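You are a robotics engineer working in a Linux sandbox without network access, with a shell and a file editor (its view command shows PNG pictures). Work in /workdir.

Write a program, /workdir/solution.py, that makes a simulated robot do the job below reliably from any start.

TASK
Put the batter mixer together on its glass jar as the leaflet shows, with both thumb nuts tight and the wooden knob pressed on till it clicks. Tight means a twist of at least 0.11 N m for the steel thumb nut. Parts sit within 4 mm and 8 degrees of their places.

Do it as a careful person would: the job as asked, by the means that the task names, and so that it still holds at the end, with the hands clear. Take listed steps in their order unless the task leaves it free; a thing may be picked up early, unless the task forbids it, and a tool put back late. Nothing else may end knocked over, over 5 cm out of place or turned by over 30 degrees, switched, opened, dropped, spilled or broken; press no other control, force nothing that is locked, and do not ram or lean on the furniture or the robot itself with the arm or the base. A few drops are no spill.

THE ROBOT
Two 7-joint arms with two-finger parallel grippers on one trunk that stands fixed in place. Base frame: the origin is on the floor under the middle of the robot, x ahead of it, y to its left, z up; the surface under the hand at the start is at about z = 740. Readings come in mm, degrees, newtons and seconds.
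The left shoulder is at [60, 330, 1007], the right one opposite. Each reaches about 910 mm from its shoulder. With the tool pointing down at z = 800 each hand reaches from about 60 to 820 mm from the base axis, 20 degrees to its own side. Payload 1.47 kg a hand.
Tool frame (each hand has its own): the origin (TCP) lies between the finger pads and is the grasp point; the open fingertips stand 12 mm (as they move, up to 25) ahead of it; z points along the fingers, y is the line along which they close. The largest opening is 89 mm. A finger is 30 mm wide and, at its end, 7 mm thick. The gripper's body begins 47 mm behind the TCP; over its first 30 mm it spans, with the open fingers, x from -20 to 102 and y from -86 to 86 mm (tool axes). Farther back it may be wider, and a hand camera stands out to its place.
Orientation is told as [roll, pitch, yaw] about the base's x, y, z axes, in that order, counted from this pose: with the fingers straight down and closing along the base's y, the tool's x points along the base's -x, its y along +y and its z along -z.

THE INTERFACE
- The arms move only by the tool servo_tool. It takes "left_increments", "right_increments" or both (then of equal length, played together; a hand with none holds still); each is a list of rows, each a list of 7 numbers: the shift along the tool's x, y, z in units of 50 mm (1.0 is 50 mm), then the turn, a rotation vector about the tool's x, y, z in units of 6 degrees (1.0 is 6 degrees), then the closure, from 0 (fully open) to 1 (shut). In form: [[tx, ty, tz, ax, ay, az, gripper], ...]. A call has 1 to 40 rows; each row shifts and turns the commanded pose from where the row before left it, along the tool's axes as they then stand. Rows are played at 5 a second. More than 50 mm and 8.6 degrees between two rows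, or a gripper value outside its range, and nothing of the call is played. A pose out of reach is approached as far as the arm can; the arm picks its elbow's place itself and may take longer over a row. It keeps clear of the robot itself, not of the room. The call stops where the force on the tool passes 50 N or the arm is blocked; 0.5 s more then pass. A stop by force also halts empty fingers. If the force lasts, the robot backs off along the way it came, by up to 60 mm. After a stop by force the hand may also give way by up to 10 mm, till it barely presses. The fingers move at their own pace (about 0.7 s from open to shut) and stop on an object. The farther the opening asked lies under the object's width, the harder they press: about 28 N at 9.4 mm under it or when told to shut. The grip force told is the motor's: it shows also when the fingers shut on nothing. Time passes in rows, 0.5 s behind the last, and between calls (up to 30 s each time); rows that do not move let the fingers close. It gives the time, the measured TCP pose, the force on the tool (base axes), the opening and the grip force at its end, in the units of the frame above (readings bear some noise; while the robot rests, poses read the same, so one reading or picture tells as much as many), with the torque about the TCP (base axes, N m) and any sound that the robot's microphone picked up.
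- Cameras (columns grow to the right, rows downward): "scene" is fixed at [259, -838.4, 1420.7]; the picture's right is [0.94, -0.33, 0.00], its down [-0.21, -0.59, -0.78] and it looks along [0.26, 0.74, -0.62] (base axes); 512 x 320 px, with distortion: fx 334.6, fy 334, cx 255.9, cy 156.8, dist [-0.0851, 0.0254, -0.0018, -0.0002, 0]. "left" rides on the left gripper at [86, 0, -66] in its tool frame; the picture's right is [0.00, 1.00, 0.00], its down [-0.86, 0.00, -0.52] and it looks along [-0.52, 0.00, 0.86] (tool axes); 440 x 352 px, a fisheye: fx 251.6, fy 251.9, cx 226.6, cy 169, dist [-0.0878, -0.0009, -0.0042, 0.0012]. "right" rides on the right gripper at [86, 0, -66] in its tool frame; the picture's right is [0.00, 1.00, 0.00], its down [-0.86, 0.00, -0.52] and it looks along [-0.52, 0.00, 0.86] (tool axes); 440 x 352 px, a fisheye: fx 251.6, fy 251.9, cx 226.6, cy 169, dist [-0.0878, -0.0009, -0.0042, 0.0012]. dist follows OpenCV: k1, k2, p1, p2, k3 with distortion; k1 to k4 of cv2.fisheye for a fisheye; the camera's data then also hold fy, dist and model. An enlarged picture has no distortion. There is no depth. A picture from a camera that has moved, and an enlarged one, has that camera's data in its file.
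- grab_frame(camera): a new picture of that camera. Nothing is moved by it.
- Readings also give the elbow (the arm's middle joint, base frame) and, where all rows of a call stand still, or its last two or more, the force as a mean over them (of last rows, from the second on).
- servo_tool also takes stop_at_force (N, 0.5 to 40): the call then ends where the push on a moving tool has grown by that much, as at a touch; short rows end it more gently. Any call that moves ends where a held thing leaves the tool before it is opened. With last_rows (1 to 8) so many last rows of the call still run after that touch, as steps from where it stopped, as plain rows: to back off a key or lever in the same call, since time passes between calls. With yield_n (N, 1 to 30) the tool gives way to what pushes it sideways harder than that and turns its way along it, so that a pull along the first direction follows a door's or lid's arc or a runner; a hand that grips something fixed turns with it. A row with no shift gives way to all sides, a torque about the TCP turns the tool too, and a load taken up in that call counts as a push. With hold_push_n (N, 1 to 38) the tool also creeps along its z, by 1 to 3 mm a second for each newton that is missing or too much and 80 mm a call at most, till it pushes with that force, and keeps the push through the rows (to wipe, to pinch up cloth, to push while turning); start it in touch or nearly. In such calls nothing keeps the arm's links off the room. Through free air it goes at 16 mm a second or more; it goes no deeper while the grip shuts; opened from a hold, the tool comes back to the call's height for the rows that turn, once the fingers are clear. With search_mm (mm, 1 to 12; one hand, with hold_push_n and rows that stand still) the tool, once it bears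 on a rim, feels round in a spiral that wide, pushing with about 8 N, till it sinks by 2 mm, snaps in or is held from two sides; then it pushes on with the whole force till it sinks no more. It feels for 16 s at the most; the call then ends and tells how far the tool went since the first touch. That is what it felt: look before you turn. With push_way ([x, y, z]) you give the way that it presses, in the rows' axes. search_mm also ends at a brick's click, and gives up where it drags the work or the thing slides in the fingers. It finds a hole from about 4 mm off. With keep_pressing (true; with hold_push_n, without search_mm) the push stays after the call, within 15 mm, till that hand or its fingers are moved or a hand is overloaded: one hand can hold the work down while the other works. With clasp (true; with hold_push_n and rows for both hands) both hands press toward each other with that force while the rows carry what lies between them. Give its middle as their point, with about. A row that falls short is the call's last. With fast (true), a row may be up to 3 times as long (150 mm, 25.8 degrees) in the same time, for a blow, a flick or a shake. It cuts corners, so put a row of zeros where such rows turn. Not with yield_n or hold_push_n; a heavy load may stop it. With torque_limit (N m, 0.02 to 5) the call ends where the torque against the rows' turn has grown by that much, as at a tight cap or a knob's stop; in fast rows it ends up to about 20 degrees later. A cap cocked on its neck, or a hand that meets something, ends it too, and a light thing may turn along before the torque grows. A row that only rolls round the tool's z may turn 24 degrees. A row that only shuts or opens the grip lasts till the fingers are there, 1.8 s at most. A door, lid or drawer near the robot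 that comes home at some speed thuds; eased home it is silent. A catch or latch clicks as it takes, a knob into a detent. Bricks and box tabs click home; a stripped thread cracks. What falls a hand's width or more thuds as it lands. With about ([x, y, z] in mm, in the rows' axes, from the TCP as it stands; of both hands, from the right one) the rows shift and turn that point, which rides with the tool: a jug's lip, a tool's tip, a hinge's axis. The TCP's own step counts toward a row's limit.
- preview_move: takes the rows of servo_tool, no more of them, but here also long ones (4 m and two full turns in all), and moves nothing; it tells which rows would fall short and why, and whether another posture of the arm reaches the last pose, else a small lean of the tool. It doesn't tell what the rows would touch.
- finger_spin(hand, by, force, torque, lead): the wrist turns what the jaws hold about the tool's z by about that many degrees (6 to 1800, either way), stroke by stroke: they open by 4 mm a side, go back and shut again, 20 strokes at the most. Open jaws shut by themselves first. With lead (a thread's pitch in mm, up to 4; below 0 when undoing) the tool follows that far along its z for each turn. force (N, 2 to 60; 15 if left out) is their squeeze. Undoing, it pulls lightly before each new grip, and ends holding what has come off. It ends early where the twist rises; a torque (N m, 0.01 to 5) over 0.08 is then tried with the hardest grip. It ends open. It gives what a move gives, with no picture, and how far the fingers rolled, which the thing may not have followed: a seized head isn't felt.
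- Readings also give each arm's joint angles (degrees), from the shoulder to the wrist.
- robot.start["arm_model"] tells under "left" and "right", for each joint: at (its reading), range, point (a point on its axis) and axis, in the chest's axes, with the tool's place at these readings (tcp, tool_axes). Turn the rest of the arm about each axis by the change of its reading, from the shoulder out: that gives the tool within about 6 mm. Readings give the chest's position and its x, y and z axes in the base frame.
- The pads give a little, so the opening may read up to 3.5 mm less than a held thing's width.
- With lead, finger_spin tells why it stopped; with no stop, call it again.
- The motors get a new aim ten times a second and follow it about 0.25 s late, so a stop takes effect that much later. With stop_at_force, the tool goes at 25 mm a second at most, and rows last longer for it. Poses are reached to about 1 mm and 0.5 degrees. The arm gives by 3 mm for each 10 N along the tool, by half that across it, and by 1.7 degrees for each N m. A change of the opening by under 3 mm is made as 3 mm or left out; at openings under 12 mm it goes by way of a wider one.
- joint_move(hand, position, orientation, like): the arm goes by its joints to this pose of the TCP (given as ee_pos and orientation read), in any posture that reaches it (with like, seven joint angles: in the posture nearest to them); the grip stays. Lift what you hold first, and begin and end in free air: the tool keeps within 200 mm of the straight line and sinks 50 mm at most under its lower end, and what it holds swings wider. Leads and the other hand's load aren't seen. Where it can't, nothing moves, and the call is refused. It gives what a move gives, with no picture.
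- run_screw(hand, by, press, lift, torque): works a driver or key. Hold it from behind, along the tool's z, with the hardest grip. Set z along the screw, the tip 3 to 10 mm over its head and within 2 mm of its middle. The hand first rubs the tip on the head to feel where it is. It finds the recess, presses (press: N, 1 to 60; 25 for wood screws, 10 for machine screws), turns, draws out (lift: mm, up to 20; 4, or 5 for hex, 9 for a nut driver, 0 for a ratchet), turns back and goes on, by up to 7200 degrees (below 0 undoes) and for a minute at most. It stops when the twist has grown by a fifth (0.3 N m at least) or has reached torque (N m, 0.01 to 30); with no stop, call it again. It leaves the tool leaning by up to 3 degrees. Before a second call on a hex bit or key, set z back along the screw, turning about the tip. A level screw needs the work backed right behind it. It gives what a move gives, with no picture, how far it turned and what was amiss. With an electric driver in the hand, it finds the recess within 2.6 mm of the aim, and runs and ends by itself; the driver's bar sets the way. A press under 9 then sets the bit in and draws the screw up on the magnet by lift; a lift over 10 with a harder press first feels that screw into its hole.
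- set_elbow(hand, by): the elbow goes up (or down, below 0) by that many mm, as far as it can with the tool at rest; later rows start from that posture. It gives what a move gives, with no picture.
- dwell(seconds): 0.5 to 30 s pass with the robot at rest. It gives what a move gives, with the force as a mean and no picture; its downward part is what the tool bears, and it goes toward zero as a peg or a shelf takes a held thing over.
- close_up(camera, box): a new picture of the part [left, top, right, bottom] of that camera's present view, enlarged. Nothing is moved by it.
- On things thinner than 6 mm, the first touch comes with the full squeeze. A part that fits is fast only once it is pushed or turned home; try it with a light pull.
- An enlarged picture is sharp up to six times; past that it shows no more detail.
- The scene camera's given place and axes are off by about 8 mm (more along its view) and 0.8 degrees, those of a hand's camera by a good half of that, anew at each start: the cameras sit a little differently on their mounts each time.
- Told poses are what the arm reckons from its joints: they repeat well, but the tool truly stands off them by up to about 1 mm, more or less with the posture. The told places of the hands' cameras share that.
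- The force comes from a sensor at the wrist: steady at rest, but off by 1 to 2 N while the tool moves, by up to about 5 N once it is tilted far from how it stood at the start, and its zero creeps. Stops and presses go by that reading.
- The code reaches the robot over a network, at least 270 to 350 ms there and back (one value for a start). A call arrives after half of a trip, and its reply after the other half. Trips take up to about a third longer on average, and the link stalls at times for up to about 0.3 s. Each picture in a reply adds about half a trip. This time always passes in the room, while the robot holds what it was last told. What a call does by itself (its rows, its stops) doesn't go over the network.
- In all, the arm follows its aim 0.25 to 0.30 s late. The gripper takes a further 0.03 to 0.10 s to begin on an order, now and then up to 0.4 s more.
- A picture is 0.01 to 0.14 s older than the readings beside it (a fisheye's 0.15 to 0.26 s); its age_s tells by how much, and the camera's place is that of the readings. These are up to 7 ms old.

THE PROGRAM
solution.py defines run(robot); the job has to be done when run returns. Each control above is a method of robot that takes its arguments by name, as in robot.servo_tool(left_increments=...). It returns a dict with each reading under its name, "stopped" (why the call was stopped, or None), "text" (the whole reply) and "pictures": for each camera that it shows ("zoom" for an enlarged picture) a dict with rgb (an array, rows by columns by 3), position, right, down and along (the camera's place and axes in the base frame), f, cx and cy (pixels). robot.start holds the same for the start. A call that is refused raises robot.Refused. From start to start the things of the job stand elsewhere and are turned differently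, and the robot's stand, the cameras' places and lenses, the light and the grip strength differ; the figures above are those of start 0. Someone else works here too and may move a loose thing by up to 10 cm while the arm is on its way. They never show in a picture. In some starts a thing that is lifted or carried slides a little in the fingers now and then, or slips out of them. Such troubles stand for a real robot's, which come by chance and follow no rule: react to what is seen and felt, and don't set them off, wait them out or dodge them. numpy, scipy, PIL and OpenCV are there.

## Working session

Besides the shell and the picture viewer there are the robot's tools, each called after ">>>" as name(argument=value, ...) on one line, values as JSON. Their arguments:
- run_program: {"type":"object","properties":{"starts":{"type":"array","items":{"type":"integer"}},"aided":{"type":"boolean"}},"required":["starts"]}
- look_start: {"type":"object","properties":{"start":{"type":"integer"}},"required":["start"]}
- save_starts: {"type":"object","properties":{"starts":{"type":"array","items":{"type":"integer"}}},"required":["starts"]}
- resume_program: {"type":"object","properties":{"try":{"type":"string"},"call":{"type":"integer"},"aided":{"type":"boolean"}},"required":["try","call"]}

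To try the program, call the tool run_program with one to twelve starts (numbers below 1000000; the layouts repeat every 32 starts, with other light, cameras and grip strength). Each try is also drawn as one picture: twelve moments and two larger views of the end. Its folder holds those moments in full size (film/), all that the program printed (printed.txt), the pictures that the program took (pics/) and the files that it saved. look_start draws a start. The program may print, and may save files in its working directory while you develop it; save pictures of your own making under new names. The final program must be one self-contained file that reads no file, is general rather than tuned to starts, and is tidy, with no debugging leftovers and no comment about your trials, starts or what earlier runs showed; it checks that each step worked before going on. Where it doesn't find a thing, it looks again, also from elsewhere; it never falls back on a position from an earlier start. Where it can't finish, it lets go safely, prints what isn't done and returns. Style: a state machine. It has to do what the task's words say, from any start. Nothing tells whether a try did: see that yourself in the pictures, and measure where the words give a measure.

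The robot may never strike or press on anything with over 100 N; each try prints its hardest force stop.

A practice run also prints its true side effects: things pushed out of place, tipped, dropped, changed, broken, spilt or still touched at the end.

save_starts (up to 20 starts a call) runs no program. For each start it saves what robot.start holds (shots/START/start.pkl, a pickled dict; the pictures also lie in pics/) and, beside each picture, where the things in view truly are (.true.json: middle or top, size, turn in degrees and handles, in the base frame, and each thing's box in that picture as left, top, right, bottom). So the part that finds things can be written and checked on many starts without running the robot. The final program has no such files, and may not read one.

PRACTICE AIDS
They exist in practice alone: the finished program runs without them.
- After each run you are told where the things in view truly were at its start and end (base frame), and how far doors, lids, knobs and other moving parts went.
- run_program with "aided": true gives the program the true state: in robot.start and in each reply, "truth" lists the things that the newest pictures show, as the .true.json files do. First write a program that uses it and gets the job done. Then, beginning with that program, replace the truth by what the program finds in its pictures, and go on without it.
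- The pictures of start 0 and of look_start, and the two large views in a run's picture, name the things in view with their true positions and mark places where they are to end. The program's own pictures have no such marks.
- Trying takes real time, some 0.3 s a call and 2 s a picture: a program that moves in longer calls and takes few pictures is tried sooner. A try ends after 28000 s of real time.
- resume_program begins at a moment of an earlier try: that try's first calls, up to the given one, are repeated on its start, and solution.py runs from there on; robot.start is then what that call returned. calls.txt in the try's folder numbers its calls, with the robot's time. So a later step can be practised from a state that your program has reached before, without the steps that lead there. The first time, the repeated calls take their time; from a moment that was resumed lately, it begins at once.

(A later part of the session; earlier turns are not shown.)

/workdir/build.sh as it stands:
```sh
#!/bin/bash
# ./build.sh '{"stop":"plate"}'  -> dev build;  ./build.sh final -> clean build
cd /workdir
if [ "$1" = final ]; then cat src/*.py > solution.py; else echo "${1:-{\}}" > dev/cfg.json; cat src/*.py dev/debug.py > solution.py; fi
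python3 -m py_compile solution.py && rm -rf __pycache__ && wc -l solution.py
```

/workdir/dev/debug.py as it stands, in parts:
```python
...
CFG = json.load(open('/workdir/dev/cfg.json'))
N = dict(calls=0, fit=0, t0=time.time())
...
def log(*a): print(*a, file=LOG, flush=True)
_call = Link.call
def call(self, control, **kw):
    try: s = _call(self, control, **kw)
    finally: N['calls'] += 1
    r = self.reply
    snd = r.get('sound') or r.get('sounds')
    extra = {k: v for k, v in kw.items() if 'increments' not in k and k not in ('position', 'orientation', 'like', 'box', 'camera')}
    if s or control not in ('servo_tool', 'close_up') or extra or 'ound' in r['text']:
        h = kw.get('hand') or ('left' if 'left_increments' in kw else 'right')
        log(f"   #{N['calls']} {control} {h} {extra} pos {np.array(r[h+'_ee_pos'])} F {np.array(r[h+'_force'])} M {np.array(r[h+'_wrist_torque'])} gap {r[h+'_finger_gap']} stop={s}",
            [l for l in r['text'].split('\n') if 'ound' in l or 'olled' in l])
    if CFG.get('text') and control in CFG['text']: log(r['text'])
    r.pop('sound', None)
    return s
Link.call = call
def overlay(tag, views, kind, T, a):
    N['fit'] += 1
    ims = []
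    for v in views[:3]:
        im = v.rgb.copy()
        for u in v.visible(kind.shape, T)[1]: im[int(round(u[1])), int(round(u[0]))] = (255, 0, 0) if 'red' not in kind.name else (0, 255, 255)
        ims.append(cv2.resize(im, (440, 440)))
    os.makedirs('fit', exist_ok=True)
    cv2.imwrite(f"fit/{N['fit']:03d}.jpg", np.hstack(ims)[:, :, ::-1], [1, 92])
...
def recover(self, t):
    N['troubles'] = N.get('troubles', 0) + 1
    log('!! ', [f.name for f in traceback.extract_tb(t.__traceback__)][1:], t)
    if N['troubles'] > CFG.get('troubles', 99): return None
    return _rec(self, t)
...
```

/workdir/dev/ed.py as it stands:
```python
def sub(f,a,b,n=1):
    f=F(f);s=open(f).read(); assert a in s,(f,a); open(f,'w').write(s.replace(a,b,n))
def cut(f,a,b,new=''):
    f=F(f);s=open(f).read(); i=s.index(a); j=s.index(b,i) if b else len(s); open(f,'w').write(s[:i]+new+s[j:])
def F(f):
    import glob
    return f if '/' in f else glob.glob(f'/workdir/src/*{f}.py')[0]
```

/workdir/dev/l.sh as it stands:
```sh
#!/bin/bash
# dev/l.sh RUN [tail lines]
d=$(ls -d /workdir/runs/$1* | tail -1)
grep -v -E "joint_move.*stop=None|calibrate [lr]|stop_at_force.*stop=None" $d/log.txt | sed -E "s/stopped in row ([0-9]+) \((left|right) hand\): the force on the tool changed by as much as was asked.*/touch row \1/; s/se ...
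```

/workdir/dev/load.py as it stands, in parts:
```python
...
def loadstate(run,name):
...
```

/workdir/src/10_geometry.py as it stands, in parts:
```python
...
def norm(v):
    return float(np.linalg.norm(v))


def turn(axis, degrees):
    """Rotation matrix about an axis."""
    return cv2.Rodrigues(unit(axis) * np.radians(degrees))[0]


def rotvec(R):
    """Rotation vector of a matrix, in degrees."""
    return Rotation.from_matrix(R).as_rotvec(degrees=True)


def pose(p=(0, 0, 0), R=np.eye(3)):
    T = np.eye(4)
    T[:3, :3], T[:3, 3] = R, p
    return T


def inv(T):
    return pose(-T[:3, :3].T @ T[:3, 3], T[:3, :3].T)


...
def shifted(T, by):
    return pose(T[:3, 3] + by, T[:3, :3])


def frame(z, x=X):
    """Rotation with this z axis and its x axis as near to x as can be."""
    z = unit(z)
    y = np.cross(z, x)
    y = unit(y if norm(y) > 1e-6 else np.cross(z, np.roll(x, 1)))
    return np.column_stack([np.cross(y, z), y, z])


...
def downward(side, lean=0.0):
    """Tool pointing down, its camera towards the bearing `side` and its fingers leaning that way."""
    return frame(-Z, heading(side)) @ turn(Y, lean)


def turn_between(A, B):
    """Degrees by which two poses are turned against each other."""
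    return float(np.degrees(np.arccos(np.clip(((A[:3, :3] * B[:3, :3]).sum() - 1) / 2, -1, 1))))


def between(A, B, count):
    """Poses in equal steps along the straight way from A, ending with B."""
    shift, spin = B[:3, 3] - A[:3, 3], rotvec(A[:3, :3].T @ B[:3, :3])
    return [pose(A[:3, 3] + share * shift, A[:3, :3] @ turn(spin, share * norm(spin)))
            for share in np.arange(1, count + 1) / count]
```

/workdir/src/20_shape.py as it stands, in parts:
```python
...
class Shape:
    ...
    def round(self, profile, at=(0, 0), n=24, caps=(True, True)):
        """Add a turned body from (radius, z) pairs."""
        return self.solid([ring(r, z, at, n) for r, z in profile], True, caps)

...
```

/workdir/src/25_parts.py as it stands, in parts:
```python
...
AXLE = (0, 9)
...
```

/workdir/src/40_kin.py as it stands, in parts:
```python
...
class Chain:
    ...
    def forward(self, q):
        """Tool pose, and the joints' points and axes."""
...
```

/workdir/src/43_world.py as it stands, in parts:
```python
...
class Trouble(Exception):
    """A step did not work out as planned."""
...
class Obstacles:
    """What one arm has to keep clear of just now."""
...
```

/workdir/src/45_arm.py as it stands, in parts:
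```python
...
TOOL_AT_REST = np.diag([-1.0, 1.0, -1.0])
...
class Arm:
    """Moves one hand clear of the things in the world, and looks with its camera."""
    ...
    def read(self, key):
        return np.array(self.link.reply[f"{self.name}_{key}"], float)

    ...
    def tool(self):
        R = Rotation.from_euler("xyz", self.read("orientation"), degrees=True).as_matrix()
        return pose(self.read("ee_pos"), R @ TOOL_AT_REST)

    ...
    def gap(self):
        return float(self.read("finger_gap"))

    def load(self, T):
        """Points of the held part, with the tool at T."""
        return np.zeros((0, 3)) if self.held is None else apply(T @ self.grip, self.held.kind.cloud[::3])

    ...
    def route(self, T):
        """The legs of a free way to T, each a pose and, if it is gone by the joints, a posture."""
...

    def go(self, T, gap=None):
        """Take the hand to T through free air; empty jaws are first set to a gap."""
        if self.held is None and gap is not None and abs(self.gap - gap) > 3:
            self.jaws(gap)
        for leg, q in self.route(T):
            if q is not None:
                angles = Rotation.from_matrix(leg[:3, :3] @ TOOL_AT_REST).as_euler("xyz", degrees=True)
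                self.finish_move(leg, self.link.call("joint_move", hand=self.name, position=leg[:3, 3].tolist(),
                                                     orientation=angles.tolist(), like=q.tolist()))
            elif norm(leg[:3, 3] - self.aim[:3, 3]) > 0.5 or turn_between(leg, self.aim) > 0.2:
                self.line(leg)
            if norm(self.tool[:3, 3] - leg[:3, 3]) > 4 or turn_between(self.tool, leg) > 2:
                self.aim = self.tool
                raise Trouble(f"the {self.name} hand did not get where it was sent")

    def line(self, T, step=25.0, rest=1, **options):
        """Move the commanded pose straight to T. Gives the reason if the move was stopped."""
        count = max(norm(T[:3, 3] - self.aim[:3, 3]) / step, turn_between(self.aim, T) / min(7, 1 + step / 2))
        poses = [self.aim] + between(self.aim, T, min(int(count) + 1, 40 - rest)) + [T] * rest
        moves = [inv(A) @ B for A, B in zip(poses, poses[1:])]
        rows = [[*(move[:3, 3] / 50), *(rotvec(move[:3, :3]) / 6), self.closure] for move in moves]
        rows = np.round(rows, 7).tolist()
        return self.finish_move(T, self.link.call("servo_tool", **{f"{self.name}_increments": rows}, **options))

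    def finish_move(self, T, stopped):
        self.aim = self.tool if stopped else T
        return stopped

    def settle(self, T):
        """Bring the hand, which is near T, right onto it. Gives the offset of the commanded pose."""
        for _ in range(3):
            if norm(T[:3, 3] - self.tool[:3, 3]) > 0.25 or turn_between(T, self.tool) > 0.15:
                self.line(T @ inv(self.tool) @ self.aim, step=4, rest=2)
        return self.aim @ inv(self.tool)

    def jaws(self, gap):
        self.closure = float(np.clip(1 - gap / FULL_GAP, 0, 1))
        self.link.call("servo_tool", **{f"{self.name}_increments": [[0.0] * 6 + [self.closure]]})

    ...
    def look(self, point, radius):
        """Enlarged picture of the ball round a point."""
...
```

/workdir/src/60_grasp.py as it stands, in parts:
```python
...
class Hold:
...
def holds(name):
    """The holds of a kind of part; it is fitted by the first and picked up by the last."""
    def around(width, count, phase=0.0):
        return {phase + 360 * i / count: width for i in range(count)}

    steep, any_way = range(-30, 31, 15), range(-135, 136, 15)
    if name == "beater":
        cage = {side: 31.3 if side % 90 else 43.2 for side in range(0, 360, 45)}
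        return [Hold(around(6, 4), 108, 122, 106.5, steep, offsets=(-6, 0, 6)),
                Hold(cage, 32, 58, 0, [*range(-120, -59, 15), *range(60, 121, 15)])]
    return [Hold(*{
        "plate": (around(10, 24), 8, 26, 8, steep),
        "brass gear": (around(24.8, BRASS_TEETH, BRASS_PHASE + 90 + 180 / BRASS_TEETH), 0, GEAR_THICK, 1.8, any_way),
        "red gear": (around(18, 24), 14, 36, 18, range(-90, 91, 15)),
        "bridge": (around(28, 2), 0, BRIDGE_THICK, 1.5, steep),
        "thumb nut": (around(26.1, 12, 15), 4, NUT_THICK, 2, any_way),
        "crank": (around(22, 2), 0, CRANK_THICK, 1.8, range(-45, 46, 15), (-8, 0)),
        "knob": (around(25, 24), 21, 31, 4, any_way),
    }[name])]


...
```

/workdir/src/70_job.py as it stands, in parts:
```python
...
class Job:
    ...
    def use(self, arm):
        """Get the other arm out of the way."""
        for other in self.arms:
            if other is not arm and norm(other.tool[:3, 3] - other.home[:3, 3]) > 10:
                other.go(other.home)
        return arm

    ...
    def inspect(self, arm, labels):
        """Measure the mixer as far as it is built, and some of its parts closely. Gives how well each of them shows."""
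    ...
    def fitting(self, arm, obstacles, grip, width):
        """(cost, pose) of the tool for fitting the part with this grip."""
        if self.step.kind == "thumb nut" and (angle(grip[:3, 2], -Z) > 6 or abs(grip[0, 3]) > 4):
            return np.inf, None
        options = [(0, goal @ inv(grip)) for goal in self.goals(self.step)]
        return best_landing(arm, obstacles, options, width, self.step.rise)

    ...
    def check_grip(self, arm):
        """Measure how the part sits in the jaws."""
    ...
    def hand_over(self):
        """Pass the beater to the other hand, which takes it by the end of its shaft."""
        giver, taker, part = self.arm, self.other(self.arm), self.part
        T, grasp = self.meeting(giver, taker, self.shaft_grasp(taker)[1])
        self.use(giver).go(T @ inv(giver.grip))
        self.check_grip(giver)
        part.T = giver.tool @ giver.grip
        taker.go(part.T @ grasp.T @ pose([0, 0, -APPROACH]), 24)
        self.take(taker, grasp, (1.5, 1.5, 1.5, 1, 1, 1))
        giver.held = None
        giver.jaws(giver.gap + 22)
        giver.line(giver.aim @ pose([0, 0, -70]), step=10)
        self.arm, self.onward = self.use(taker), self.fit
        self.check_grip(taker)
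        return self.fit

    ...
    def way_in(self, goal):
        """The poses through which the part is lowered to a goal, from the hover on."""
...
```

```bash
cd /workdir && tail -8 runs/014_start0/log.txt | cut -c1-250; python3 - <<'E'
exec(open('/workdir/dev/ed.py').read())
sub('dev/debug.py',"    if CFG.get('text') and","    N['last'] = r['text']\n    if CFG.get('text') and")
sub('dev/debug.py',"    if N['troubles'] > CFG","    log('   last reply:', ' | '.join(l for l in N.get('last', '').split('\\n') if not any(k in l for k in ('chest', 'elbow', 'torque')))[:900])\n    if N['troubles'] > CFG")
E
ls runs/014_start0/film
```

```text
   #144 servo_tool right {'stop_at_force': 6} pos [687.7  52.8 784.8] F [0.  0.  0.4] M [0.   0.01 0.01] gap 54.9 stop=None []
  fit32 check_grip r beater a=0.57 core [661.89  48.84 816.48] tilt 106.5 yaw 7.8 d [ 0.18 -0.26  0.15] r [-0.09  0.16  0.19]
== #147 t=323 real=98 beater 2: hand_over
  fit33 check_grip r beater a=0.60 core [ 437.63 -150.2   884.17] tilt 34.9 yaw 90.2 d [ 0.27 -0.14  0.02] r [ 0.03 -0.04  0.24]
   #154 joint_move left {'hand': 'left'} pos [437.  -85.7 977.1] F [0.6 0.5 0.2] M [-0.01  0.07 -0.02] gap 24.0 stop=None []
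  fit34 take l beater a=0.55 core [ 436.87 -149.76  884.65] tilt 34.9 yaw 90.2 d [-0.76  0.44  0.47] r [ 0.05 -0.26  0.16]
   #159 servo_tool left {'stop_at_force': 6} pos [ 437.  -110.1  940.7] F [0.8 0.5 0. ] M [-0.02  0.1  -0.04] gap 24.0 stop=None []
!!  ['hand_over', 'use', 'go'] the right hand did not get where it was sent
00_229s.png
01_242s.png
02_242s.png
03_258s.png
04_271s.png
05_289s.png
06_289s.png
07_307s.png
08_328s.png
09_346s.png
10_346s.png
11_361s.png
```

View /workdir/runs/014_start0/film.png

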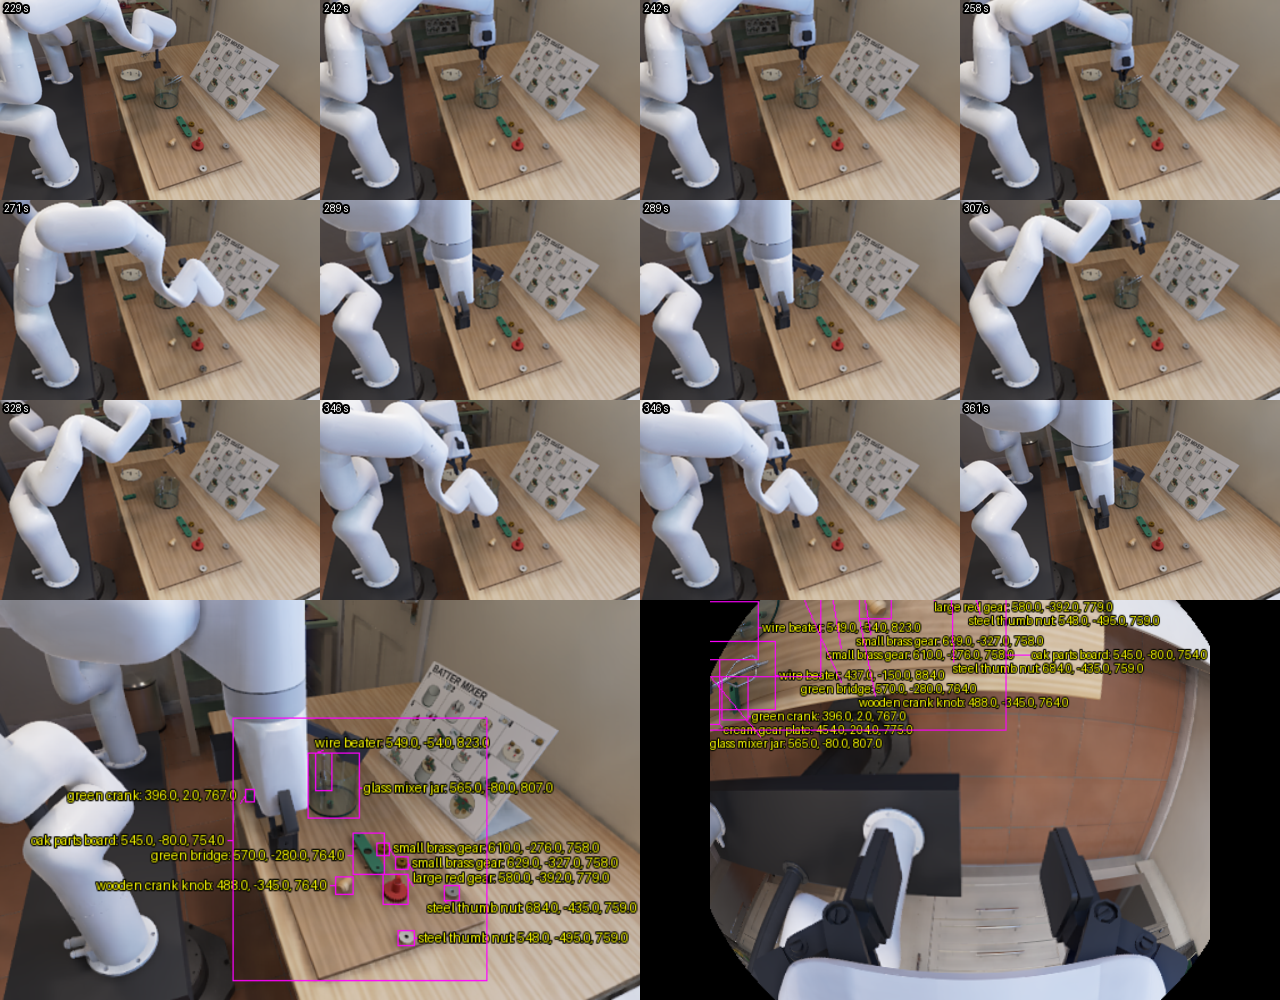

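```bash
cd /workdir && ./build.sh '{"stop":"thumb nut 1:tighten","troubles":3,"resume":"/workdir/runs/014_start0/state/147_hand_over.pkl"}'
```

```text
1950 solution.py
```

>>> resume_program(try="014_start0", call=147)

```text
start 0: the program ran to its end; ended at 362 s after 16 calls; force stops 0; side effects: mixer beater1 is still touched; picture: runs/015_start0/film.png
truly, at the start (base frame, mm): wire beater middle [600.0, 112.0, 771.0], turned -89.0 degrees; wire beater middle [661.0, 49.0, 771.0], turned -81.0 degrees; cream gear plate middle [454.0, 204.0, 775.0], turned 150.0 degrees; small brass gear middle [629.0, -327.0, 758.0], turned 141.0 degrees; small brass gear middle [610.0, -276.0, 758.0], turned 177.0 degrees; large red gear middle [580.0, -392.0, 779.0], turned -116.0 degrees; green bridge middle [570.0, -280.0, 764.0], turned -90.0 degrees; green crank middle [396.0, 2.0, 767.0], turned -178.0 degrees; steel thumb nut middle [548.0, -495.0, 759.0], turned 65.0 degrees; steel thumb nut middle [684.0, -435.0, 759.0], turned -1.0 degrees; wooden crank knob middle [488.0, -345.0, 764.0], turned 107.0 degrees; glass mixer jar middle [565.0, -80.0, 807.0], turned -90.0 degrees; oak parts board middle [545.0, -80.0, 754.0], turned -90.0 degrees
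truly, at the end (base frame, mm): wire beater middle [549.0, -54.0, 823.0], turned -180.0 degrees; wire beater middle [438.0, -150.0, 884.0], turned -180.0 degrees; cream gear plate middle [454.0, 204.0, 775.0], turned 150.0 degrees; small brass gear middle [629.0, -327.0, 758.0], turned 141.0 degrees; small brass gear middle [610.0, -276.0, 758.0], turned 177.0 degrees; large red gear middle [580.0, -392.0, 779.0], turned -116.0 degrees; green bridge middle [570.0, -280.0, 764.0], turned -90.0 degrees; green crank middle [396.0, 2.0, 767.0], turned -178.0 degrees; steel thumb nut middle [548.0, -495.0, 759.0], turned 65.0 degrees; steel thumb nut middle [684.0, -435.0, 759.0], turned -1.0 degrees; wooden crank knob middle [488.0, -345.0, 764.0], turned 107.0 degrees; glass mixer jar middle [565.0, -80.0, 807.0], turned -90.0 degrees; oak parts board middle [545.0, -80.0, 754.0], turned -90.0 degrees
beater 2: the right hand did not get where it was sent
beater 2: the hands find no place to meet
beater 2: the hands find no place to meet
```

```bash
cd /workdir && dev/l.sh 015 150 600
```

```text
== #147 t=324 real=27 beater 2: hand_over
 fit33 check_grip r beater a=0.60 core [437.54 -150.47 883.75] tilt 34.7 yaw 90.2 d [0.27 -0.13 0.01] r [0.03 -0.06 0.23]
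 fit34 take l beater a=0.56 core [436.82 -149.67 883.86] tilt 34.8 yaw 90.0 d [-0.72 0.81 0.11] r [-0.07 -0.2 0. ]
!! ['hand_over', 'use', 'go'] the right hand did not get where it was sent
 last reply: time_s: 361.7 | left_ee_pos: [436.7, -110.3, 940.1] | left_orientation: [-0.7, 34.4, 90.3] | left_force: [0.7, 0.6, -0.2] | left_finger_gap: 6.0 | left_gripper_force: 26.7 | left_joint angles: [37.8, 9.4, 6.7, 119.2, 43.5, 33.1, -78.5] | right_ee_pos: [329.4, -480.7, 1096.6] | right_orientation: [-0.2, 0.1, -179.5] | right_force: [-0.1, 0.0, 0.0] | right_finger_gap: 65.1 | right_gripper_force: 0.0 | right_joint angles: [-29.3, -32.5, -0.1, 125.3, 0.1, 87.2, -29.8] | right joints allow a turn about the tool's z of: [290.0, -230.0]
== #163 t=362 real=73 beater 2: choose
== #163 t=362 real=73 beater 2: hand_over
!! ['hand_over', 'meeting'] the hands find no place to meet
 last reply: time_s: 361.7 | left_ee_pos: [436.7, -110.3, 940.1] | left_orientation: [-0.7, 34.4, 90.3] | left_force: [0.7, 0.6, -0.2] | left_finger_gap: 6.0 | left_gripper_force: 26.7 | left_joint angles: [37.8, 9.4, 6.7, 119.2, 43.5, 33.1, -78.5] | right_ee_pos: [329.4, -480.7, 1096.6] | right_orientation: [-0.2, 0.1, -179.5] | right_force: [-0.1, 0.0, 0.0] | right_finger_gap: 65.1 | right_gripper_force: 0.0 | right_joint angles: [-29.3, -32.5, -0.1, 125.3, 0.1, 87.2, -29.8] | right joints allow a turn about the tool's z of: [290.0, -230.0]
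== #163 t=362 real=74 beater 2: choose
== #163 t=362 real=74 beater 2: hand_over
!! ['hand_over', 'meeting'] the hands find no place to meet
 last reply: time_s: 361.7 | left_ee_pos: [436.7, -110.3, 940.1] | left_orientation: [-0.7, 34.4, 90.3] | left_force: [0.7, 0.6, -0.2] | left_finger_gap: 6.0 | left_gripper_force: 26.7 | left_joint angles: [37.8, 9.4, 6.7, 119.2, 43.5, 33.1, -78.5] | right_ee_pos: [329.4, -480.7, 1096.6] | right_orientation: [-0.2, 0.1, -179.5] | right_force: [-0.1, 0.0, 0.0] | right_finger_gap: 65.1 | right_gripper_force: 0.0 | right_joint angles: [-29.3, -32.5, -0.1, 125.3, 0.1, 87.2, -29.8] | right joints allow a turn about the tool's z of: [290.0, -230.0]
== #163 t=362 real=75 beater 2: choose
== #163 t=362 real=75 beater 2: hand_over
!! ['hand_over', 'meeting'] the hands find no place to meet
 last reply: time_s: 361.7 | left_ee_pos: [436.7, -110.3, 940.1] | left_orientation: [-0.7, 34.4, 90.3] | left_force: [0.7, 0.6, -0.2] | left_finger_gap: 6.0 | left_gripper_force: 26.7 | left_joint angles: [37.8, 9.4, 6.7, 119.2, 43.5, 33.1, -78.5] | right_ee_pos: [329.4, -480.7, 1096.6] | right_orientation: [-0.2, 0.1, -179.5] | right_force: [-0.1, 0.0, 0.0] | right_finger_gap: 65.1 | right_gripper_force: 0.0 | right_joint angles: [-29.3, -32.5, -0.1, 125.3, 0.1, 87.2, -29.8] | right joints allow a turn about the tool's z of: [290.0, -230.0]
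```

```bash
cd /workdir && python3 - <<'E'
exec(open('/workdir/dev/ed.py').read())
sub('arm','''> 4 or turn_between(self.tool, leg) > 2:''','''> 10 or turn_between(self.tool, leg) > 4:''')
sub('job','''        giver.held = None
        giver.jaws(giver.gap + 22)
        giver.line(giver.aim @ pose([0, 0, -70]), step=10)
        self.arm, self.onward = self.use(taker), self.fit
        self.check_grip(taker)
''','''        giver.held, self.arm, self.onward = None, taker, self.fit
        giver.jaws(giver.gap + 22)
        giver.line(giver.aim @ pose([0, 0, -70]), step=10)
        self.check_grip(self.use(taker))
''')
sub('dev/debug.py','''def overlay(''','''_fm = Arm.finish_move
def finish_move(self, T, s):
    _fm(self, T, s); e = self.tool[:3, 3] - self.aim[:3, 3]
    if norm(e) > 1.2 or turn_between(self.tool, self.aim) > .6: log(f"   #{N['calls']} off {self.name} {e} {turn_between(self.tool, self.aim):.1f} at {T[:3, 3]}")
    return s
Arm.finish_move = finish_move
def overlay(''')
sub('dev/debug.py',"for k in ('chest', 'elbow', 'torque')))[:900])","for k in ('chest', 'elbow', 'torque', 'allow')))[:900]) if not isinstance(t, Lost) else 0")
E
./build.sh '{"stop":"thumb nut 1:tighten","troubles":0,"resume":"/workdir/runs/014_start0/state/147_hand_over.pkl"}'
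```

```text
1955 solution.py
```

>>> resume_program(try="014_start0", call=147)

```text
start 0: the program ran to its end; ended at 378 s after 25 calls; force stops 0; side effects: mixer beater1 is still touched; picture: runs/016_start0/film.png
truly, at the start (base frame, mm): wire beater middle [600.0, 112.0, 771.0], turned -89.0 degrees; wire beater middle [661.0, 49.0, 771.0], turned -81.0 degrees; cream gear plate middle [454.0, 204.0, 775.0], turned 150.0 degrees; small brass gear middle [629.0, -327.0, 758.0], turned 141.0 degrees; small brass gear middle [610.0, -276.0, 758.0], turned 177.0 degrees; large red gear middle [580.0, -392.0, 779.0], turned -116.0 degrees; green bridge middle [570.0, -280.0, 764.0], turned -90.0 degrees; green crank middle [396.0, 2.0, 767.0], turned -178.0 degrees; steel thumb nut middle [548.0, -495.0, 759.0], turned 65.0 degrees; steel thumb nut middle [684.0, -435.0, 759.0], turned -1.0 degrees; wooden crank knob middle [488.0, -345.0, 764.0], turned 107.0 degrees; glass mixer jar middle [565.0, -80.0, 807.0], turned -90.0 degrees; oak parts board middle [545.0, -80.0, 754.0], turned -90.0 degrees
truly, at the end (base frame, mm): wire beater middle [549.0, -54.0, 823.0], turned -180.0 degrees; wire beater middle [561.0, -79.0, 998.0], turned 120.0 degrees; cream gear plate middle [454.0, 204.0, 775.0], turned 150.0 degrees; small brass gear middle [629.0, -327.0, 758.0], turned 141.0 degrees; small brass gear middle [610.0, -276.0, 758.0], turned 177.0 degrees; large red gear middle [580.0, -392.0, 779.0], turned -116.0 degrees; green bridge middle [570.0, -280.0, 764.0], turned -90.0 degrees; green crank middle [396.0, 2.0, 767.0], turned -178.0 degrees; steel thumb nut middle [548.0, -495.0, 759.0], turned 65.0 degrees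; steel thumb nut middle [684.0, -435.0, 759.0], turned -1.0 degrees; wooden crank knob middle [488.0, -345.0, 764.0], turned 107.0 degrees; glass mixer jar middle [565.0, -80.0, 807.0], turned -90.0 degrees; oak parts board middle [545.0, -80.0, 754.0], turned -90.0 degrees; leaflet middle [904.0, -97.0, 873.0], turned -84.0 degrees
```

```bash
cd /workdir && dev/l.sh 016 150 
```

```text
== #147 t=324 real=0 beater 2: hand_over
 #148 off right [-1.59 -0.59 0.1 ] 0.0 at [674.79 44.59 974.2 ]
 #149 off right [-0.51 -1.68 -1.33] 0.3 at [437.91 -170.32 1007.83]
 #150 off right [-0.21 -0.98 -1.99] 0.2 at [437.91 -170.32 865.49]
 fit33 check_grip r beater a=0.60 core [437.93 -150.4 883.91] tilt 34.8 yaw 90.1 d [0.25 -0.13 0.04] r [0.03 -0.06 0.23]
 fit34 take l beater a=0.54 core [437.03 -149.6 884.29] tilt 34.8 yaw 90.3 d [-0.9 0.81 0.38] r [0.01 -0.05 0.31]
 #162 off right [-0.23 -1.62 -1.57] 0.2 at [437.93 -227.78 905.47]
 #163 off right [-0.2 -2.49 -3. ] 0.2 at [330. -478.61 1100. ]
 fit35 check_grip l beater a=0.55 core [436.79 -149.18 883.73] tilt 35.0 yaw 89.5 d [0.13 0.07 -0.24] r [0.02 0.65 0.78]
== #164 t=362 real=46 beater 2: fit
 #167 off left [-0.2 1.25 -0.82] 0.3 at [564. 63.95 999.52]
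 fit36 inspect l jar a=0.54 core [565. -79.33 763.66] tilt 0.2 yaw -90.0 d [-0.43 -0.55 -0.71] r [0.06 0.03 0.05]
 fit37 inspect l jar a=0.53 core [564.93 -79.25 763.69] tilt 0.2 yaw -89.9
!! ['fit', 'go', 'call', 'call'] joint_move was refused: it found no way there; nothing moved
 last reply: time_s: 377.4 | left_ee_pos: [537.8, -92.9, 1062.8] | left_orientation: [0.2, -22.7, 30.1] | left_force: [-0.7, -0.1, -0.3] | left_finger_gap: 6.0 | left_gripper_force: 27.3 | left_joint angles: [5
```

```bash
cd /workdir && tail -3 runs/016_start0/log.txt; tail -4 runs/016_start0/calls.txt; cat > /tmp/a.py <<'E'
exec(open('/workdir/dev/load.py').read())
job=loadstate('016','164_fit');w=job.world;arm=job.arm
job.link.reply.update(left_ee_pos=[537.8, -92.9, 1062.8],left_orientation=[0.2, -22.7, 30.1])
import re
job.link.reply['left_joint angles']=eval(re.search(r'left_joint angles: (\[.*?\])',open('/workdir/runs/016_start0/log.txt').read()).group(1))
c,T=job.fitting(arm,Obstacles(w,None),arm.grip,arm.width);print(c,T)
for leg,q in arm.route(shifted(T,114*Z)): print(leg[:3,3],leg[:3,2],leg[:3,0],q)
print(arm.chain.low,arm.chain.high)
E
python3 /tmp/a.py
```

```text
  fit37 inspect l jar a=0.53 core [564.93 -79.25 763.69] tilt 0.2 yaw -89.9
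!!  ['fit', 'go', 'call', 'call'] joint_move was refused: it found no way there; nothing moved
   last reply: time_s: 377.4 | left_ee_pos: [537.8, -92.9, 1062.8] | left_orientation: [0.2, -22.7, 30.1] | left_force: [-0.7, -0.1, -0.3] | left_finger_gap: 6.0 | left_gripper_force: 27.3 | left_joint angles: [50.6, 30.1, -1.5, 64.1, -21.8, 82.1, -98.3] | right_ee_pos: [329.9, -480.7, 1096.8] | right_orientation: [-0.3, 0.1, -179.9] | right_force: [-0.3, 0.1, 0.2] | right_finger_gap: 65.1 | right_gripper_force: 0.2 | right_joint angles: [-29.5, -32.4, 0.1, 125.1, 0.3, 87.3, -29.5]
168 369.7 s close_up
169 373.7 s servo_tool
170 374.1 s close_up
171 377.4 s servo_tool
0.1019718074238936 [[   1.      0.01   -0.01  550.2 ]
 [   0.01   -1.     -0.   -105.68]
 [  -0.01    0.     -1.    892.18]
 [   0.      0.      0.      1.  ]]
[ 537.8   -92.9  1063.32] [ 0.33  0.2  -0.92] [-0.8  -0.46 -0.39] None
[ 516.55  -75.8  1072.5 ] [-0.01 -0.   -1.  ] [ 1.    0.01 -0.01] [40.18 31.44  2.18 56.4  -0.68 92.64 42.76]
[ 550.2  -105.68 1006.18] [-0.01 -0.   -1.  ] [ 1.    0.01 -0.01] None
[-175. -116. -175.   -3. -175.  -95. -175.] [175. 118. 175. 181. 175. 178. 175.]
```

```bash
cd /workdir && cat > solution.py <<'E'
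import numpy as np
def run(robot):
    def t(p,o,like=None):
        try:
            r=robot.joint_move(hand='left',position=p,orientation=o,**({'like':like} if like else {}))
            print(p,o,'ok',r['left_ee_pos'],r['left_joint angles'],r['time_s'])
        except robot.Refused as e: print(p,o,like,e)
    back=lambda: t([537.8,-92.9,1062.8],[0.2,-22.7,30.1],[50.6,30.1,-1.5,64.1,-21.8,82.1,-98.3])
    t([516.5,-75.8,1072.5],[0,0,180],[40.18,31.44,2.18,56.4,-0.68,92.64,42.76]);back()
    t([516.5,-75.8,1072.5],[0,0,180]);back()
    t([500,-60,1072.5],[0,0,180],[40.18,31.44,2.18,56.4,-0.68,92.64,42.76]);back()
    t([516.5,-75.8,1072.5],[0,0,90],[40.18,31.44,2.18,56.4,-0.68,92.64,-42.76]);back()
    t([528,-85,1072.5],[0,0,180],[40.18,31.44,2.18,56.4,-0.68,92.64,42.76]);back()
    t([480,-40,1130],[0,0,180],[40.18,31.44,2.18,56.4,-0.68,92.64,42.76]);back()
E
```

```text
(no output)
```

>>> resume_program(try="016_start0", call=171)

```text
start 0: the program ran to its end; ended at 389 s after 12 calls; force stops 0; side effects: mixer beater1 is still touched; picture: runs/017_start0/film.png
truly, at the start (base frame, mm): wire beater middle [600.0, 112.0, 771.0], turned -89.0 degrees; wire beater middle [661.0, 49.0, 771.0], turned -81.0 degrees; cream gear plate middle [454.0, 204.0, 775.0], turned 150.0 degrees; small brass gear middle [629.0, -327.0, 758.0], turned 141.0 degrees; small brass gear middle [610.0, -276.0, 758.0], turned 177.0 degrees; large red gear middle [580.0, -392.0, 779.0], turned -116.0 degrees; green bridge middle [570.0, -280.0, 764.0], turned -90.0 degrees; green crank middle [396.0, 2.0, 767.0], turned -178.0 degrees; steel thumb nut middle [548.0, -495.0, 759.0], turned 65.0 degrees; steel thumb nut middle [684.0, -435.0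, 759.0], turned -1.0 degrees; wooden crank knob middle [488.0, -345.0, 764.0], turned 107.0 degrees; glass mixer jar middle [565.0, -80.0, 807.0], turned -90.0 degrees; oak parts board middle [545.0, -80.0, 754.0], turned -90.0 degrees
truly, at the end (base frame, mm): wire beater middle [549.0, -54.0, 823.0], turned -180.0 degrees; wire beater middle [560.0, -80.0, 999.0], turned 120.0 degrees; cream gear plate middle [454.0, 204.0, 775.0], turned 150.0 degrees; small brass gear middle [629.0, -327.0, 758.0], turned 141.0 degrees; small brass gear middle [610.0, -276.0, 758.0], turned 177.0 degrees; large red gear middle [580.0, -392.0, 779.0], turned -116.0 degrees; green bridge middle [570.0, -280.0, 764.0], turned -90.0 degrees; green crank middle [396.0, 2.0, 767.0], turned -178.0 degrees; steel thumb nut middle [548.0, -495.0, 759.0], turned 65.0 degrees; steel thumb nut middle [684.0, -435.0, 759.0], turned -1.0 degrees; wooden crank knob middle [488.0, -345.0, 764.0], turned 107.0 degrees; glass mixer jar middle [565.0, -80.0, 807.0], turned -90.0 degrees; oak parts board middle [545.0, -80.0, 754.0], turned -90.0 degrees; leaflet middle [904.0, -97.0, 873.0], turned -84.0 degrees
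[516.5, -75.8, 1072.5] [0, 0, 180] [40.18, 31.44, 2.18, 56.4, -0.68, 92.64, 42.76] it found no way there; nothing moved
[537.8, -92.9, 1062.8] [0.2, -22.7, 30.1] ok [538.2, -92.6, 1062.4] [50.6, 30.1, -1.5, 64.2, -21.8, 82.1, -98.3] 378.9
[516.5, -75.8, 1072.5] [0, 0, 180] None it found no way there; nothing moved
[537.8, -92.9, 1062.8] [0.2, -22.7, 30.1] ok [538.2, -92.6, 1062.4] [50.6, 30.1, -1.5, 64.2, -21.8, 82.1, -98.3] 380.5
[500, -60, 1072.5] [0, 0, 180] [40.18, 31.44, 2.18, 56.4, -0.68, 92.64, 42.76] it found no way there; nothing moved
[537.8, -92.9, 1062.8] [0.2, -22.7, 30.1] ok [538.2, -92.6, 1062.4] [50.6, 30.1, -1.5, 64.2, -21.8, 82.1, -98.3] 382.0
[516.5, -75.8, 1072.5] [0, 0, 90] ok [517.0, -75.3, 1072.8] [40.6, 30.6, 1.6, 57.9, -0.8, 91.5, -47.8] 384.1
[537.8, -92.9, 1062.8] [0.2, -22.7, 30.1] ok [537.5, -92.9, 1062.8] [49.1, 30.0, 0.8, 64.2, -23.1, 82.4, -97.7] 386.3
[528, -85, 1072.5] [0, 0, 180] [40.18, 31.44, 2.18, 56.4, -0.68, 92.64, 42.76] it found no way there; nothing moved
[537.8, -92.9, 1062.8] [0.2, -22.7, 30.1] ok [537.6, -93.0, 1062.8] [49.1, 30.0, 0.8, 64.2, -23.1, 82.3, -97.6] 387.7
[480, -40, 1130] [0, 0, 180] [40.18, 31.44, 2.18, 56.4, -0.68, 92.64, 42.76] it found no way there; nothing moved
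[537.8, -92.9, 1062.8] [0.2, -22.7, 30.1] ok [537.6, -93.0, 1062.9] [49.1, 30.0, 0.8, 64.2, -23.1, 82.3, -97.6] 389.2
```

```bash
cd /workdir && cat > solution.py <<'E'
import numpy as np
def run(robot):
    def t(p,o,like=None,q=False):
        try:
            r=robot.joint_move(hand='left',position=p,orientation=o,**({'like':like} if like else {}))
            if not q: print(p,o,'ok',r['left_joint angles'],r['time_s'])
            return True
        except robot.Refused as e: print(p,o,e)
    back=lambda: t([537.8,-92.9,1062.8],[0.2,-22.7,30.1],[50.6,30.1,-1.5,64.1,-21.8,82.1,-98.3],True)
    for yaw in (120,150,170,179,-170,-120):
        t([516.5,-75.8,1072.5],[0,0,yaw]) and back()
    t([516.5,-75.8,1072.5],[0,0,90]);t([516.5,-75.8,1072.5],[0,0,180]);back()
    t([400,100,1100],[0,0,180]) and back()
    t([400,100,1100],[0,0,-90]) and back()
E
```

```text
(no output)
```

>>> resume_program(try="016_start0", call=171)

```text
start 0: the program ran to its end; ended at 426 s after 17 calls; force stops 0; side effects: mixer beater1 is still touched; picture: runs/018_start0/film.png
truly, at the start (base frame, mm): wire beater middle [600.0, 112.0, 771.0], turned -89.0 degrees; wire beater middle [661.0, 49.0, 771.0], turned -81.0 degrees; cream gear plate middle [454.0, 204.0, 775.0], turned 150.0 degrees; small brass gear middle [629.0, -327.0, 758.0], turned 141.0 degrees; small brass gear middle [610.0, -276.0, 758.0], turned 177.0 degrees; large red gear middle [580.0, -392.0, 779.0], turned -116.0 degrees; green bridge middle [570.0, -280.0, 764.0], turned -90.0 degrees; green crank middle [396.0, 2.0, 767.0], turned -178.0 degrees; steel thumb nut middle [548.0, -495.0, 759.0], turned 65.0 degrees; steel thumb nut middle [684.0, -435.0, 759.0],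 turned -1.0 degrees; wooden crank knob middle [488.0, -345.0, 764.0], turned 107.0 degrees; glass mixer jar middle [565.0, -80.0, 807.0], turned -90.0 degrees; oak parts board middle [545.0, -80.0, 754.0], turned -90.0 degrees
truly, at the end (base frame, mm): wire beater middle [549.0, -54.0, 823.0], turned -180.0 degrees; wire beater middle [560.0, -80.0, 999.0], turned 120.0 degrees; cream gear plate middle [454.0, 204.0, 775.0], turned 150.0 degrees; small brass gear middle [629.0, -327.0, 758.0], turned 141.0 degrees; small brass gear middle [610.0, -276.0, 758.0], turned 177.0 degrees; large red gear middle [580.0, -392.0, 779.0], turned -116.0 degrees; green bridge middle [570.0, -280.0, 764.0], turned -90.0 degrees; green crank middle [396.0, 2.0, 767.0], turned -178.0 degrees; steel thumb nut middle [548.0, -495.0, 759.0], turned 65.0 degrees; steel thumb nut middle [684.0, -435.0, 759.0], turned -1.0 degrees; wooden crank knob middle [488.0, -345.0, 764.0], turned 107.0 degrees; glass mixer jar middle [565.0, -80.0, 807.0], turned -90.0 degrees; oak parts board middle [545.0, -80.0, 754.0], turned -90.0 degrees; leaflet middle [904.0, -97.0, 873.0], turned -84.0 degrees
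[516.5, -75.8, 1072.5] [0, 0, 120] ok [52.4, 31.7, -18.3, 57.5, 9.5, 92.1, -23.0] 380.0
[516.5, -75.8, 1072.5] [0, 0, 150] ok [73.5, 44.2, -65.8, 55.4, 40.2, 99.9, -6.1] 385.7
[516.5, -75.8, 1072.5] [0, 0, 170] it found no way there; nothing moved
[516.5, -75.8, 1072.5] [0, 0, 179] ok [72.3, 42.5, -61.6, 55.6, 36.9, 98.8, 24.2] 392.4
[516.5, -75.8, 1072.5] [0, 0, -170] ok [74.5, 44.9, -68.0, 55.8, 41.7, 100.3, 33.1] 399.6
[516.5, -75.8, 1072.5] [0, 0, -120] it found no way there; nothing moved
[516.5, -75.8, 1072.5] [0, 0, 90] ok [51.8, 31.7, -17.4, 57.3, 9.0, 92.3, -52.9] 405.8
[516.5, -75.8, 1072.5] [0, 0, 180] ok [57.9, 33.1, -28.3, 57.1, 15.0, 93.0, 34.4] 408.6
[537.8, -92.9, 1062.8] [0.2, -22.7, 30.1] it found no way there; nothing moved
[400, 100, 1100] [0, 0, 180] ok [31.6, -12.8, 2.2, 108.6, 0.5, 84.2, 33.8] 411.1
[400, 100, 1100] [0, 0, -90] ok [-31.4, -24.0, 51.9, 108.0, 18.6, 87.5, 107.3] 420.2
```

```bash
cd /workdir && python3 - <<'E'
exec(open('/workdir/dev/ed.py').read())
cut('arm','    def go(self','    def settle','''    def go(self, T, gap=None):
        """Take the hand to T through free air; empty jaws are first set to a gap."""
        if self.held is None and gap is not None and abs(self.gap - gap) > 3:
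            self.jaws(gap)
        for leg, q in self.route(T):
            if q is not None:
                self.swing(leg, q)
            elif norm(leg[:3, 3] - self.aim[:3, 3]) > 1 or turn_between(leg, self.aim) > 0.4:
                self.line(leg)
            self.aim = self.tool
            if norm(self.aim[:3, 3] - leg[:3, 3]) > 10 or turn_between(self.aim, leg) > 4:
                raise Trouble(f"the {self.name} hand did not get where it was sent")

    def swing(self, T, q):
        """Go to T by the joints. If the robot will not, lead the tool along the same way."""
        angles = Rotation.from_matrix(T[:3, :3] @ TOOL_AT_REST).as_euler("xyz", degrees=True)
        try:
            self.link.call("joint_move", hand=self.name, position=T[:3, 3].tolist(), orientation=angles.tolist(),
                           like=q.tolist())
        except Trouble:
            way = [self.chain.forward(step)[0] for step in np.linspace(self.read("joint angles"), q, 7)[1:-1]]
            any(self.line(S) for S in (*way, T))

    def line(self, T, step=25.0, rest=1, **options):
        """Move the commanded pose straight to T. Gives the reason if the move was stopped."""
        count = max(norm(T[:3, 3] - self.aim[:3, 3]) / step, turn_between(self.aim, T) / min(7, 1 + step / 2))
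        poses = [self.aim] + between(self.aim, T, min(int(count) + 1, 40 - rest)) + [T] * rest
        moves = [inv(A) @ B for A, B in zip(poses, poses[1:])]
        rows = [[*(move[:3, 3] / 50), *(rotvec(move[:3, :3]) / 6), self.closure] for move in moves]
        stopped = self.link.call("servo_tool", **{f"{self.name}_increments": np.round(rows, 7).tolist()}, **options)
        self.aim = self.tool if stopped else T
        return stopped

''')
cut('dev/debug.py','_fm = Arm','def overlay(','''_ln = Arm.line
def line(self, T, *a, **k):
    s = _ln(self, T, *a, **k); e = self.tool[:3, 3] - self.aim[:3, 3]
    if norm(e) > 1.8 or turn_between(self.tool, self.aim) > .7: log(f"   #{N['calls']} off {self.name} {e} {turn_between(self.tool, self.aim):.1f} at {T[:3, 3]}")
    return s
Arm.line = line
''')
sub('dev/debug.py',"""    try: s = _call(self, control, **kw)
""","""    try: s = _call(self, control, **kw)
    except Trouble as t: log('   refused', t); raise
""")
E
./build.sh '{"stop":"thumb nut 1:tighten","troubles":0,"resume":"/workdir/runs/016_start0/state/164_fit.pkl"}'
```

```text
1961 solution.py
```

>>> resume_program(try="016_start0", call=164)

```text
start 0: the program ran to its end; ended at 492 s after 64 calls; force stops 0; side effects: mixer lid is still touched; picture: runs/019_start0/film.png
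truly, at the start (base frame, mm): wire beater middle [600.0, 112.0, 771.0], turned -89.0 degrees; wire beater middle [661.0, 49.0, 771.0], turned -81.0 degrees; cream gear plate middle [454.0, 204.0, 775.0], turned 150.0 degrees; small brass gear middle [629.0, -327.0, 758.0], turned 141.0 degrees; small brass gear middle [610.0, -276.0, 758.0], turned 177.0 degrees; large red gear middle [580.0, -392.0, 779.0], turned -116.0 degrees; green bridge middle [570.0, -280.0, 764.0], turned -90.0 degrees; green crank middle [396.0, 2.0, 767.0], turned -178.0 degrees; steel thumb nut middle [548.0, -495.0, 759.0], turned 65.0 degrees; steel thumb nut middle [684.0, -435.0, 759.0], turned -1.0 degrees; wooden crank knob middle [488.0, -345.0, 764.0], turned 107.0 degrees; glass mixer jar middle [565.0, -80.0, 807.0], turned -90.0 degrees; oak parts board middle [545.0, -80.0, 754.0], turned -90.0 degrees
truly, at the end (base frame, mm): wire beater middle [549.0, -54.0, 823.0], turned -180.0 degrees; wire beater middle [549.0, -106.0, 823.0], turned -90.0 degrees; cream gear plate middle [564.0, -80.0, 921.0], turned -90.0 degrees; small brass gear middle [629.0, -327.0, 758.0], turned 141.0 degrees; small brass gear middle [610.0, -276.0, 758.0], turned 177.0 degrees; large red gear middle [580.0, -392.0, 779.0], turned -116.0 degrees; green bridge middle [570.0, -280.0, 764.0], turned -90.0 degrees; green crank middle [396.0, 2.0, 767.0], turned -178.0 degrees; steel thumb nut middle [548.0, -495.0, 759.0], turned 65.0 degrees; steel thumb nut middle [684.0, -435.0, 759.0], turned -1.0 degrees; wooden crank knob middle [488.0, -345.0, 764.0], turned 107.0 degrees; glass mixer jar middle [565.0, -80.0, 807.0], turned -90.0 degrees; oak parts board middle [545.0, -80.0, 754.0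], turned -90.0 degrees; leaflet middle [904.0, -97.0, 873.0], turned -84.0 degrees
beater 2: in place
```

```bash
cd /workdir && dev/l.sh 019 150 
```

```text
== #164 t=362 real=43 beater 2: fit
 fit36 inspect l jar a=0.56 core [564.85 -79.56 763.79] tilt 0.1 yaw -89.9 d [-0.2 -0.7 -0.58] r [0.02 -0. 0.07]
 refused joint_move was refused: it found no way there; nothing moved
 fit37 check_grip l beater a=0.51 core [548.5 -105.79 935.86] tilt 0.2 yaw -179.8 d [-0.03 0.01 -0.07] r [0.04 0.19 -0.18]
 #185 off left [0.03 0.33 1.98] 0.2 at [549.97 -105.93 890.12]
== #188 t=412 real=113 beater 2: check
 fit38 inspect l jar a=0.50 core [564.76 -79.81 764.07] tilt 0.2 yaw -89.8 d [0.25 -0.09 0.28] r [-0.07 0.03 0.17]
 fit39 inspect l jar a=0.50 core [564.75 -79.81 764.08] tilt 0.2 yaw -89.8
 fit40 locate l beater a=0.47 core [550.82 -108.1 823.11] tilt 2.9 yaw 179.8 d [-1.95 2.19 0.05] r [-2.06 -2.07 -0.07]
== #195 t=419 real=123 plate: choose
== #195 t=419 real=123 plate: find
 fit41 find l plate a=0.73 core [453.75 203.97 764.06] tilt 0.1 yaw 150.3
== #201 t=432 real=134 plate: plan
 plan left cost 3.4 gcost 1.4 tilt 0 side -120 pitch 0 g [0. 6. 33.] room 30.0 open 11 1.8s
== #201 t=432 real=136 plate: pick
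 fit42 take l plate a=0.69 core [453.89 204.34 764.07] tilt 0.1 yaw 150.2 d [0.14 0.37 0.02] r [-0.09 0.03 -0.09]
 fit43 check_grip l plate a=0.63 core [453.44 204.16 809.22] tilt 0.0 yaw 150.3 d [-0.05 -0. -0.06] r [0.12 0. 0.27]
== #211 t=457 real=158 plate: fit
 fit44 inspect l jar a=0.57 core [564.88 -80.09 764.33] tilt 0.1 yaw -89.8 d [0.28 0.12 0.26] r [0.04 -0.07 -0.03]
 fit45 locate l beater a=0.52 core [548.28 -54.28 823.56] tilt 0.5 yaw 89.6 d [-0.11 0.51 0.23] r [-0.53 -0.11 -0.44]
 fit46 locate l beater a=0.55 core [551. -108.05 823.63] tilt 3.0 yaw -180.0 d [-2.04 1.87 0.3 ] r [-2. -2.17 0.2 ]
 fit47 check_grip l plate a=0.62 core [565.88 -80.83 908.48] tilt 0.1 yaw -84.4 d [-0. 0.07 -0.06] r [-0.01 -0.03 -0.06]
 #227 left {saf: 5} pos [569.6 -80.4 900.8] F [0.1 0.7 0.4] M [-0.1 0.05 0.02] gap 9.9 stop=touch row 10
!! ['fit'] the plate stuck 4 mm over its place
 last reply: time_s: 491.4 | left_ee_pos: [569.5, -80.3, 937.4] | left_orientation: [-0.1, 0.1, -179.2] | left_force: [0.1, 0.4, -1.6] | left_finger_gap: 9.9 | left_gripper_force: 27.7 | left_joint angles: [59.
```

```bash
cd /workdir && python3 - <<'E'
exec(open('/workdir/dev/ed.py').read())
sub('grasp','(around(10, 24), 8, 26, 8, steep),','(around(10, 24), 8, 26, 8, steep, AXLE),')
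E
cat > dev/h1.py <<'E'
def side(job, arm, point, dist, az, el, radius, name):
    way = -(turn(Z, az) @ turn(Y, -el) @ X)
    m = arm.mount
    Rc = frame(way, np.cross(-Z, way) * 1.0)
    if Rc[2, 1] < 0: Rc = Rc @ turn(Z, 180)
    T = pose(point - way * dist, Rc) @ inv(m)
    arm.go(T); v = arm.look(point, radius); cv2.imwrite(name, v.rgb[:, :, ::-1]); return v
def hook(job):
    arm, other, step = job.arm, job.other(job.arm), job.step
    job.inspect(arm, (step.on, *step.over))
    _, T = job.fitting(arm, Obstacles(job.world, None), arm.grip, arm.width)
    hover, *way = job.way_in(T @ arm.grip)
    arm.go(shifted(hover, 60 * Z) @ inv(arm.grip))
    c = hover[:3, 3]
    R = downward(90, 85)
    def at(z, d, lean):
        R = downward(75, lean) @ turn(Z, 180)
        other.go(pose(np.array([c[0], c[1], z]) - d * R[:, 2], R))
    at(930, 170, 62)
    cv2.imwrite('a.png', other.look(c + [0, 0, 55], 70).rgb[:, :, ::-1])
    arm.line(hover @ inv(arm.grip))
    offset = arm.settle(shifted(hover, -2 * Z) @ inv(arm.grip)); log('offset', offset[:3, 3] , arm.aim[:3, 3] - arm.tool[:3, 3])
    for i, T in enumerate(way):
        s = arm.line(offset @ T @ inv(arm.grip), step=1.5, stop_at_force=5)
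        log(T[:3, 3], (arm.tool @ arm.grip)[:3, 3], arm.read('force'), s)
    cv2.imwrite('b.png', other.look(np.array([c[0], c[1], 865]), 70).rgb[:, :, ::-1])
    cv2.imwrite('c.png', arm.look(np.array([c[0], c[1], 865]), 70).rgb[:, :, ::-1])
E
./build.sh '{"hook":["plate:fit","/workdir/dev/h1.py"],"troubles":0,"resume":"/workdir/runs/019_start0/state/211_fit.pkl"}'
```

```text
1961 solution.py
```

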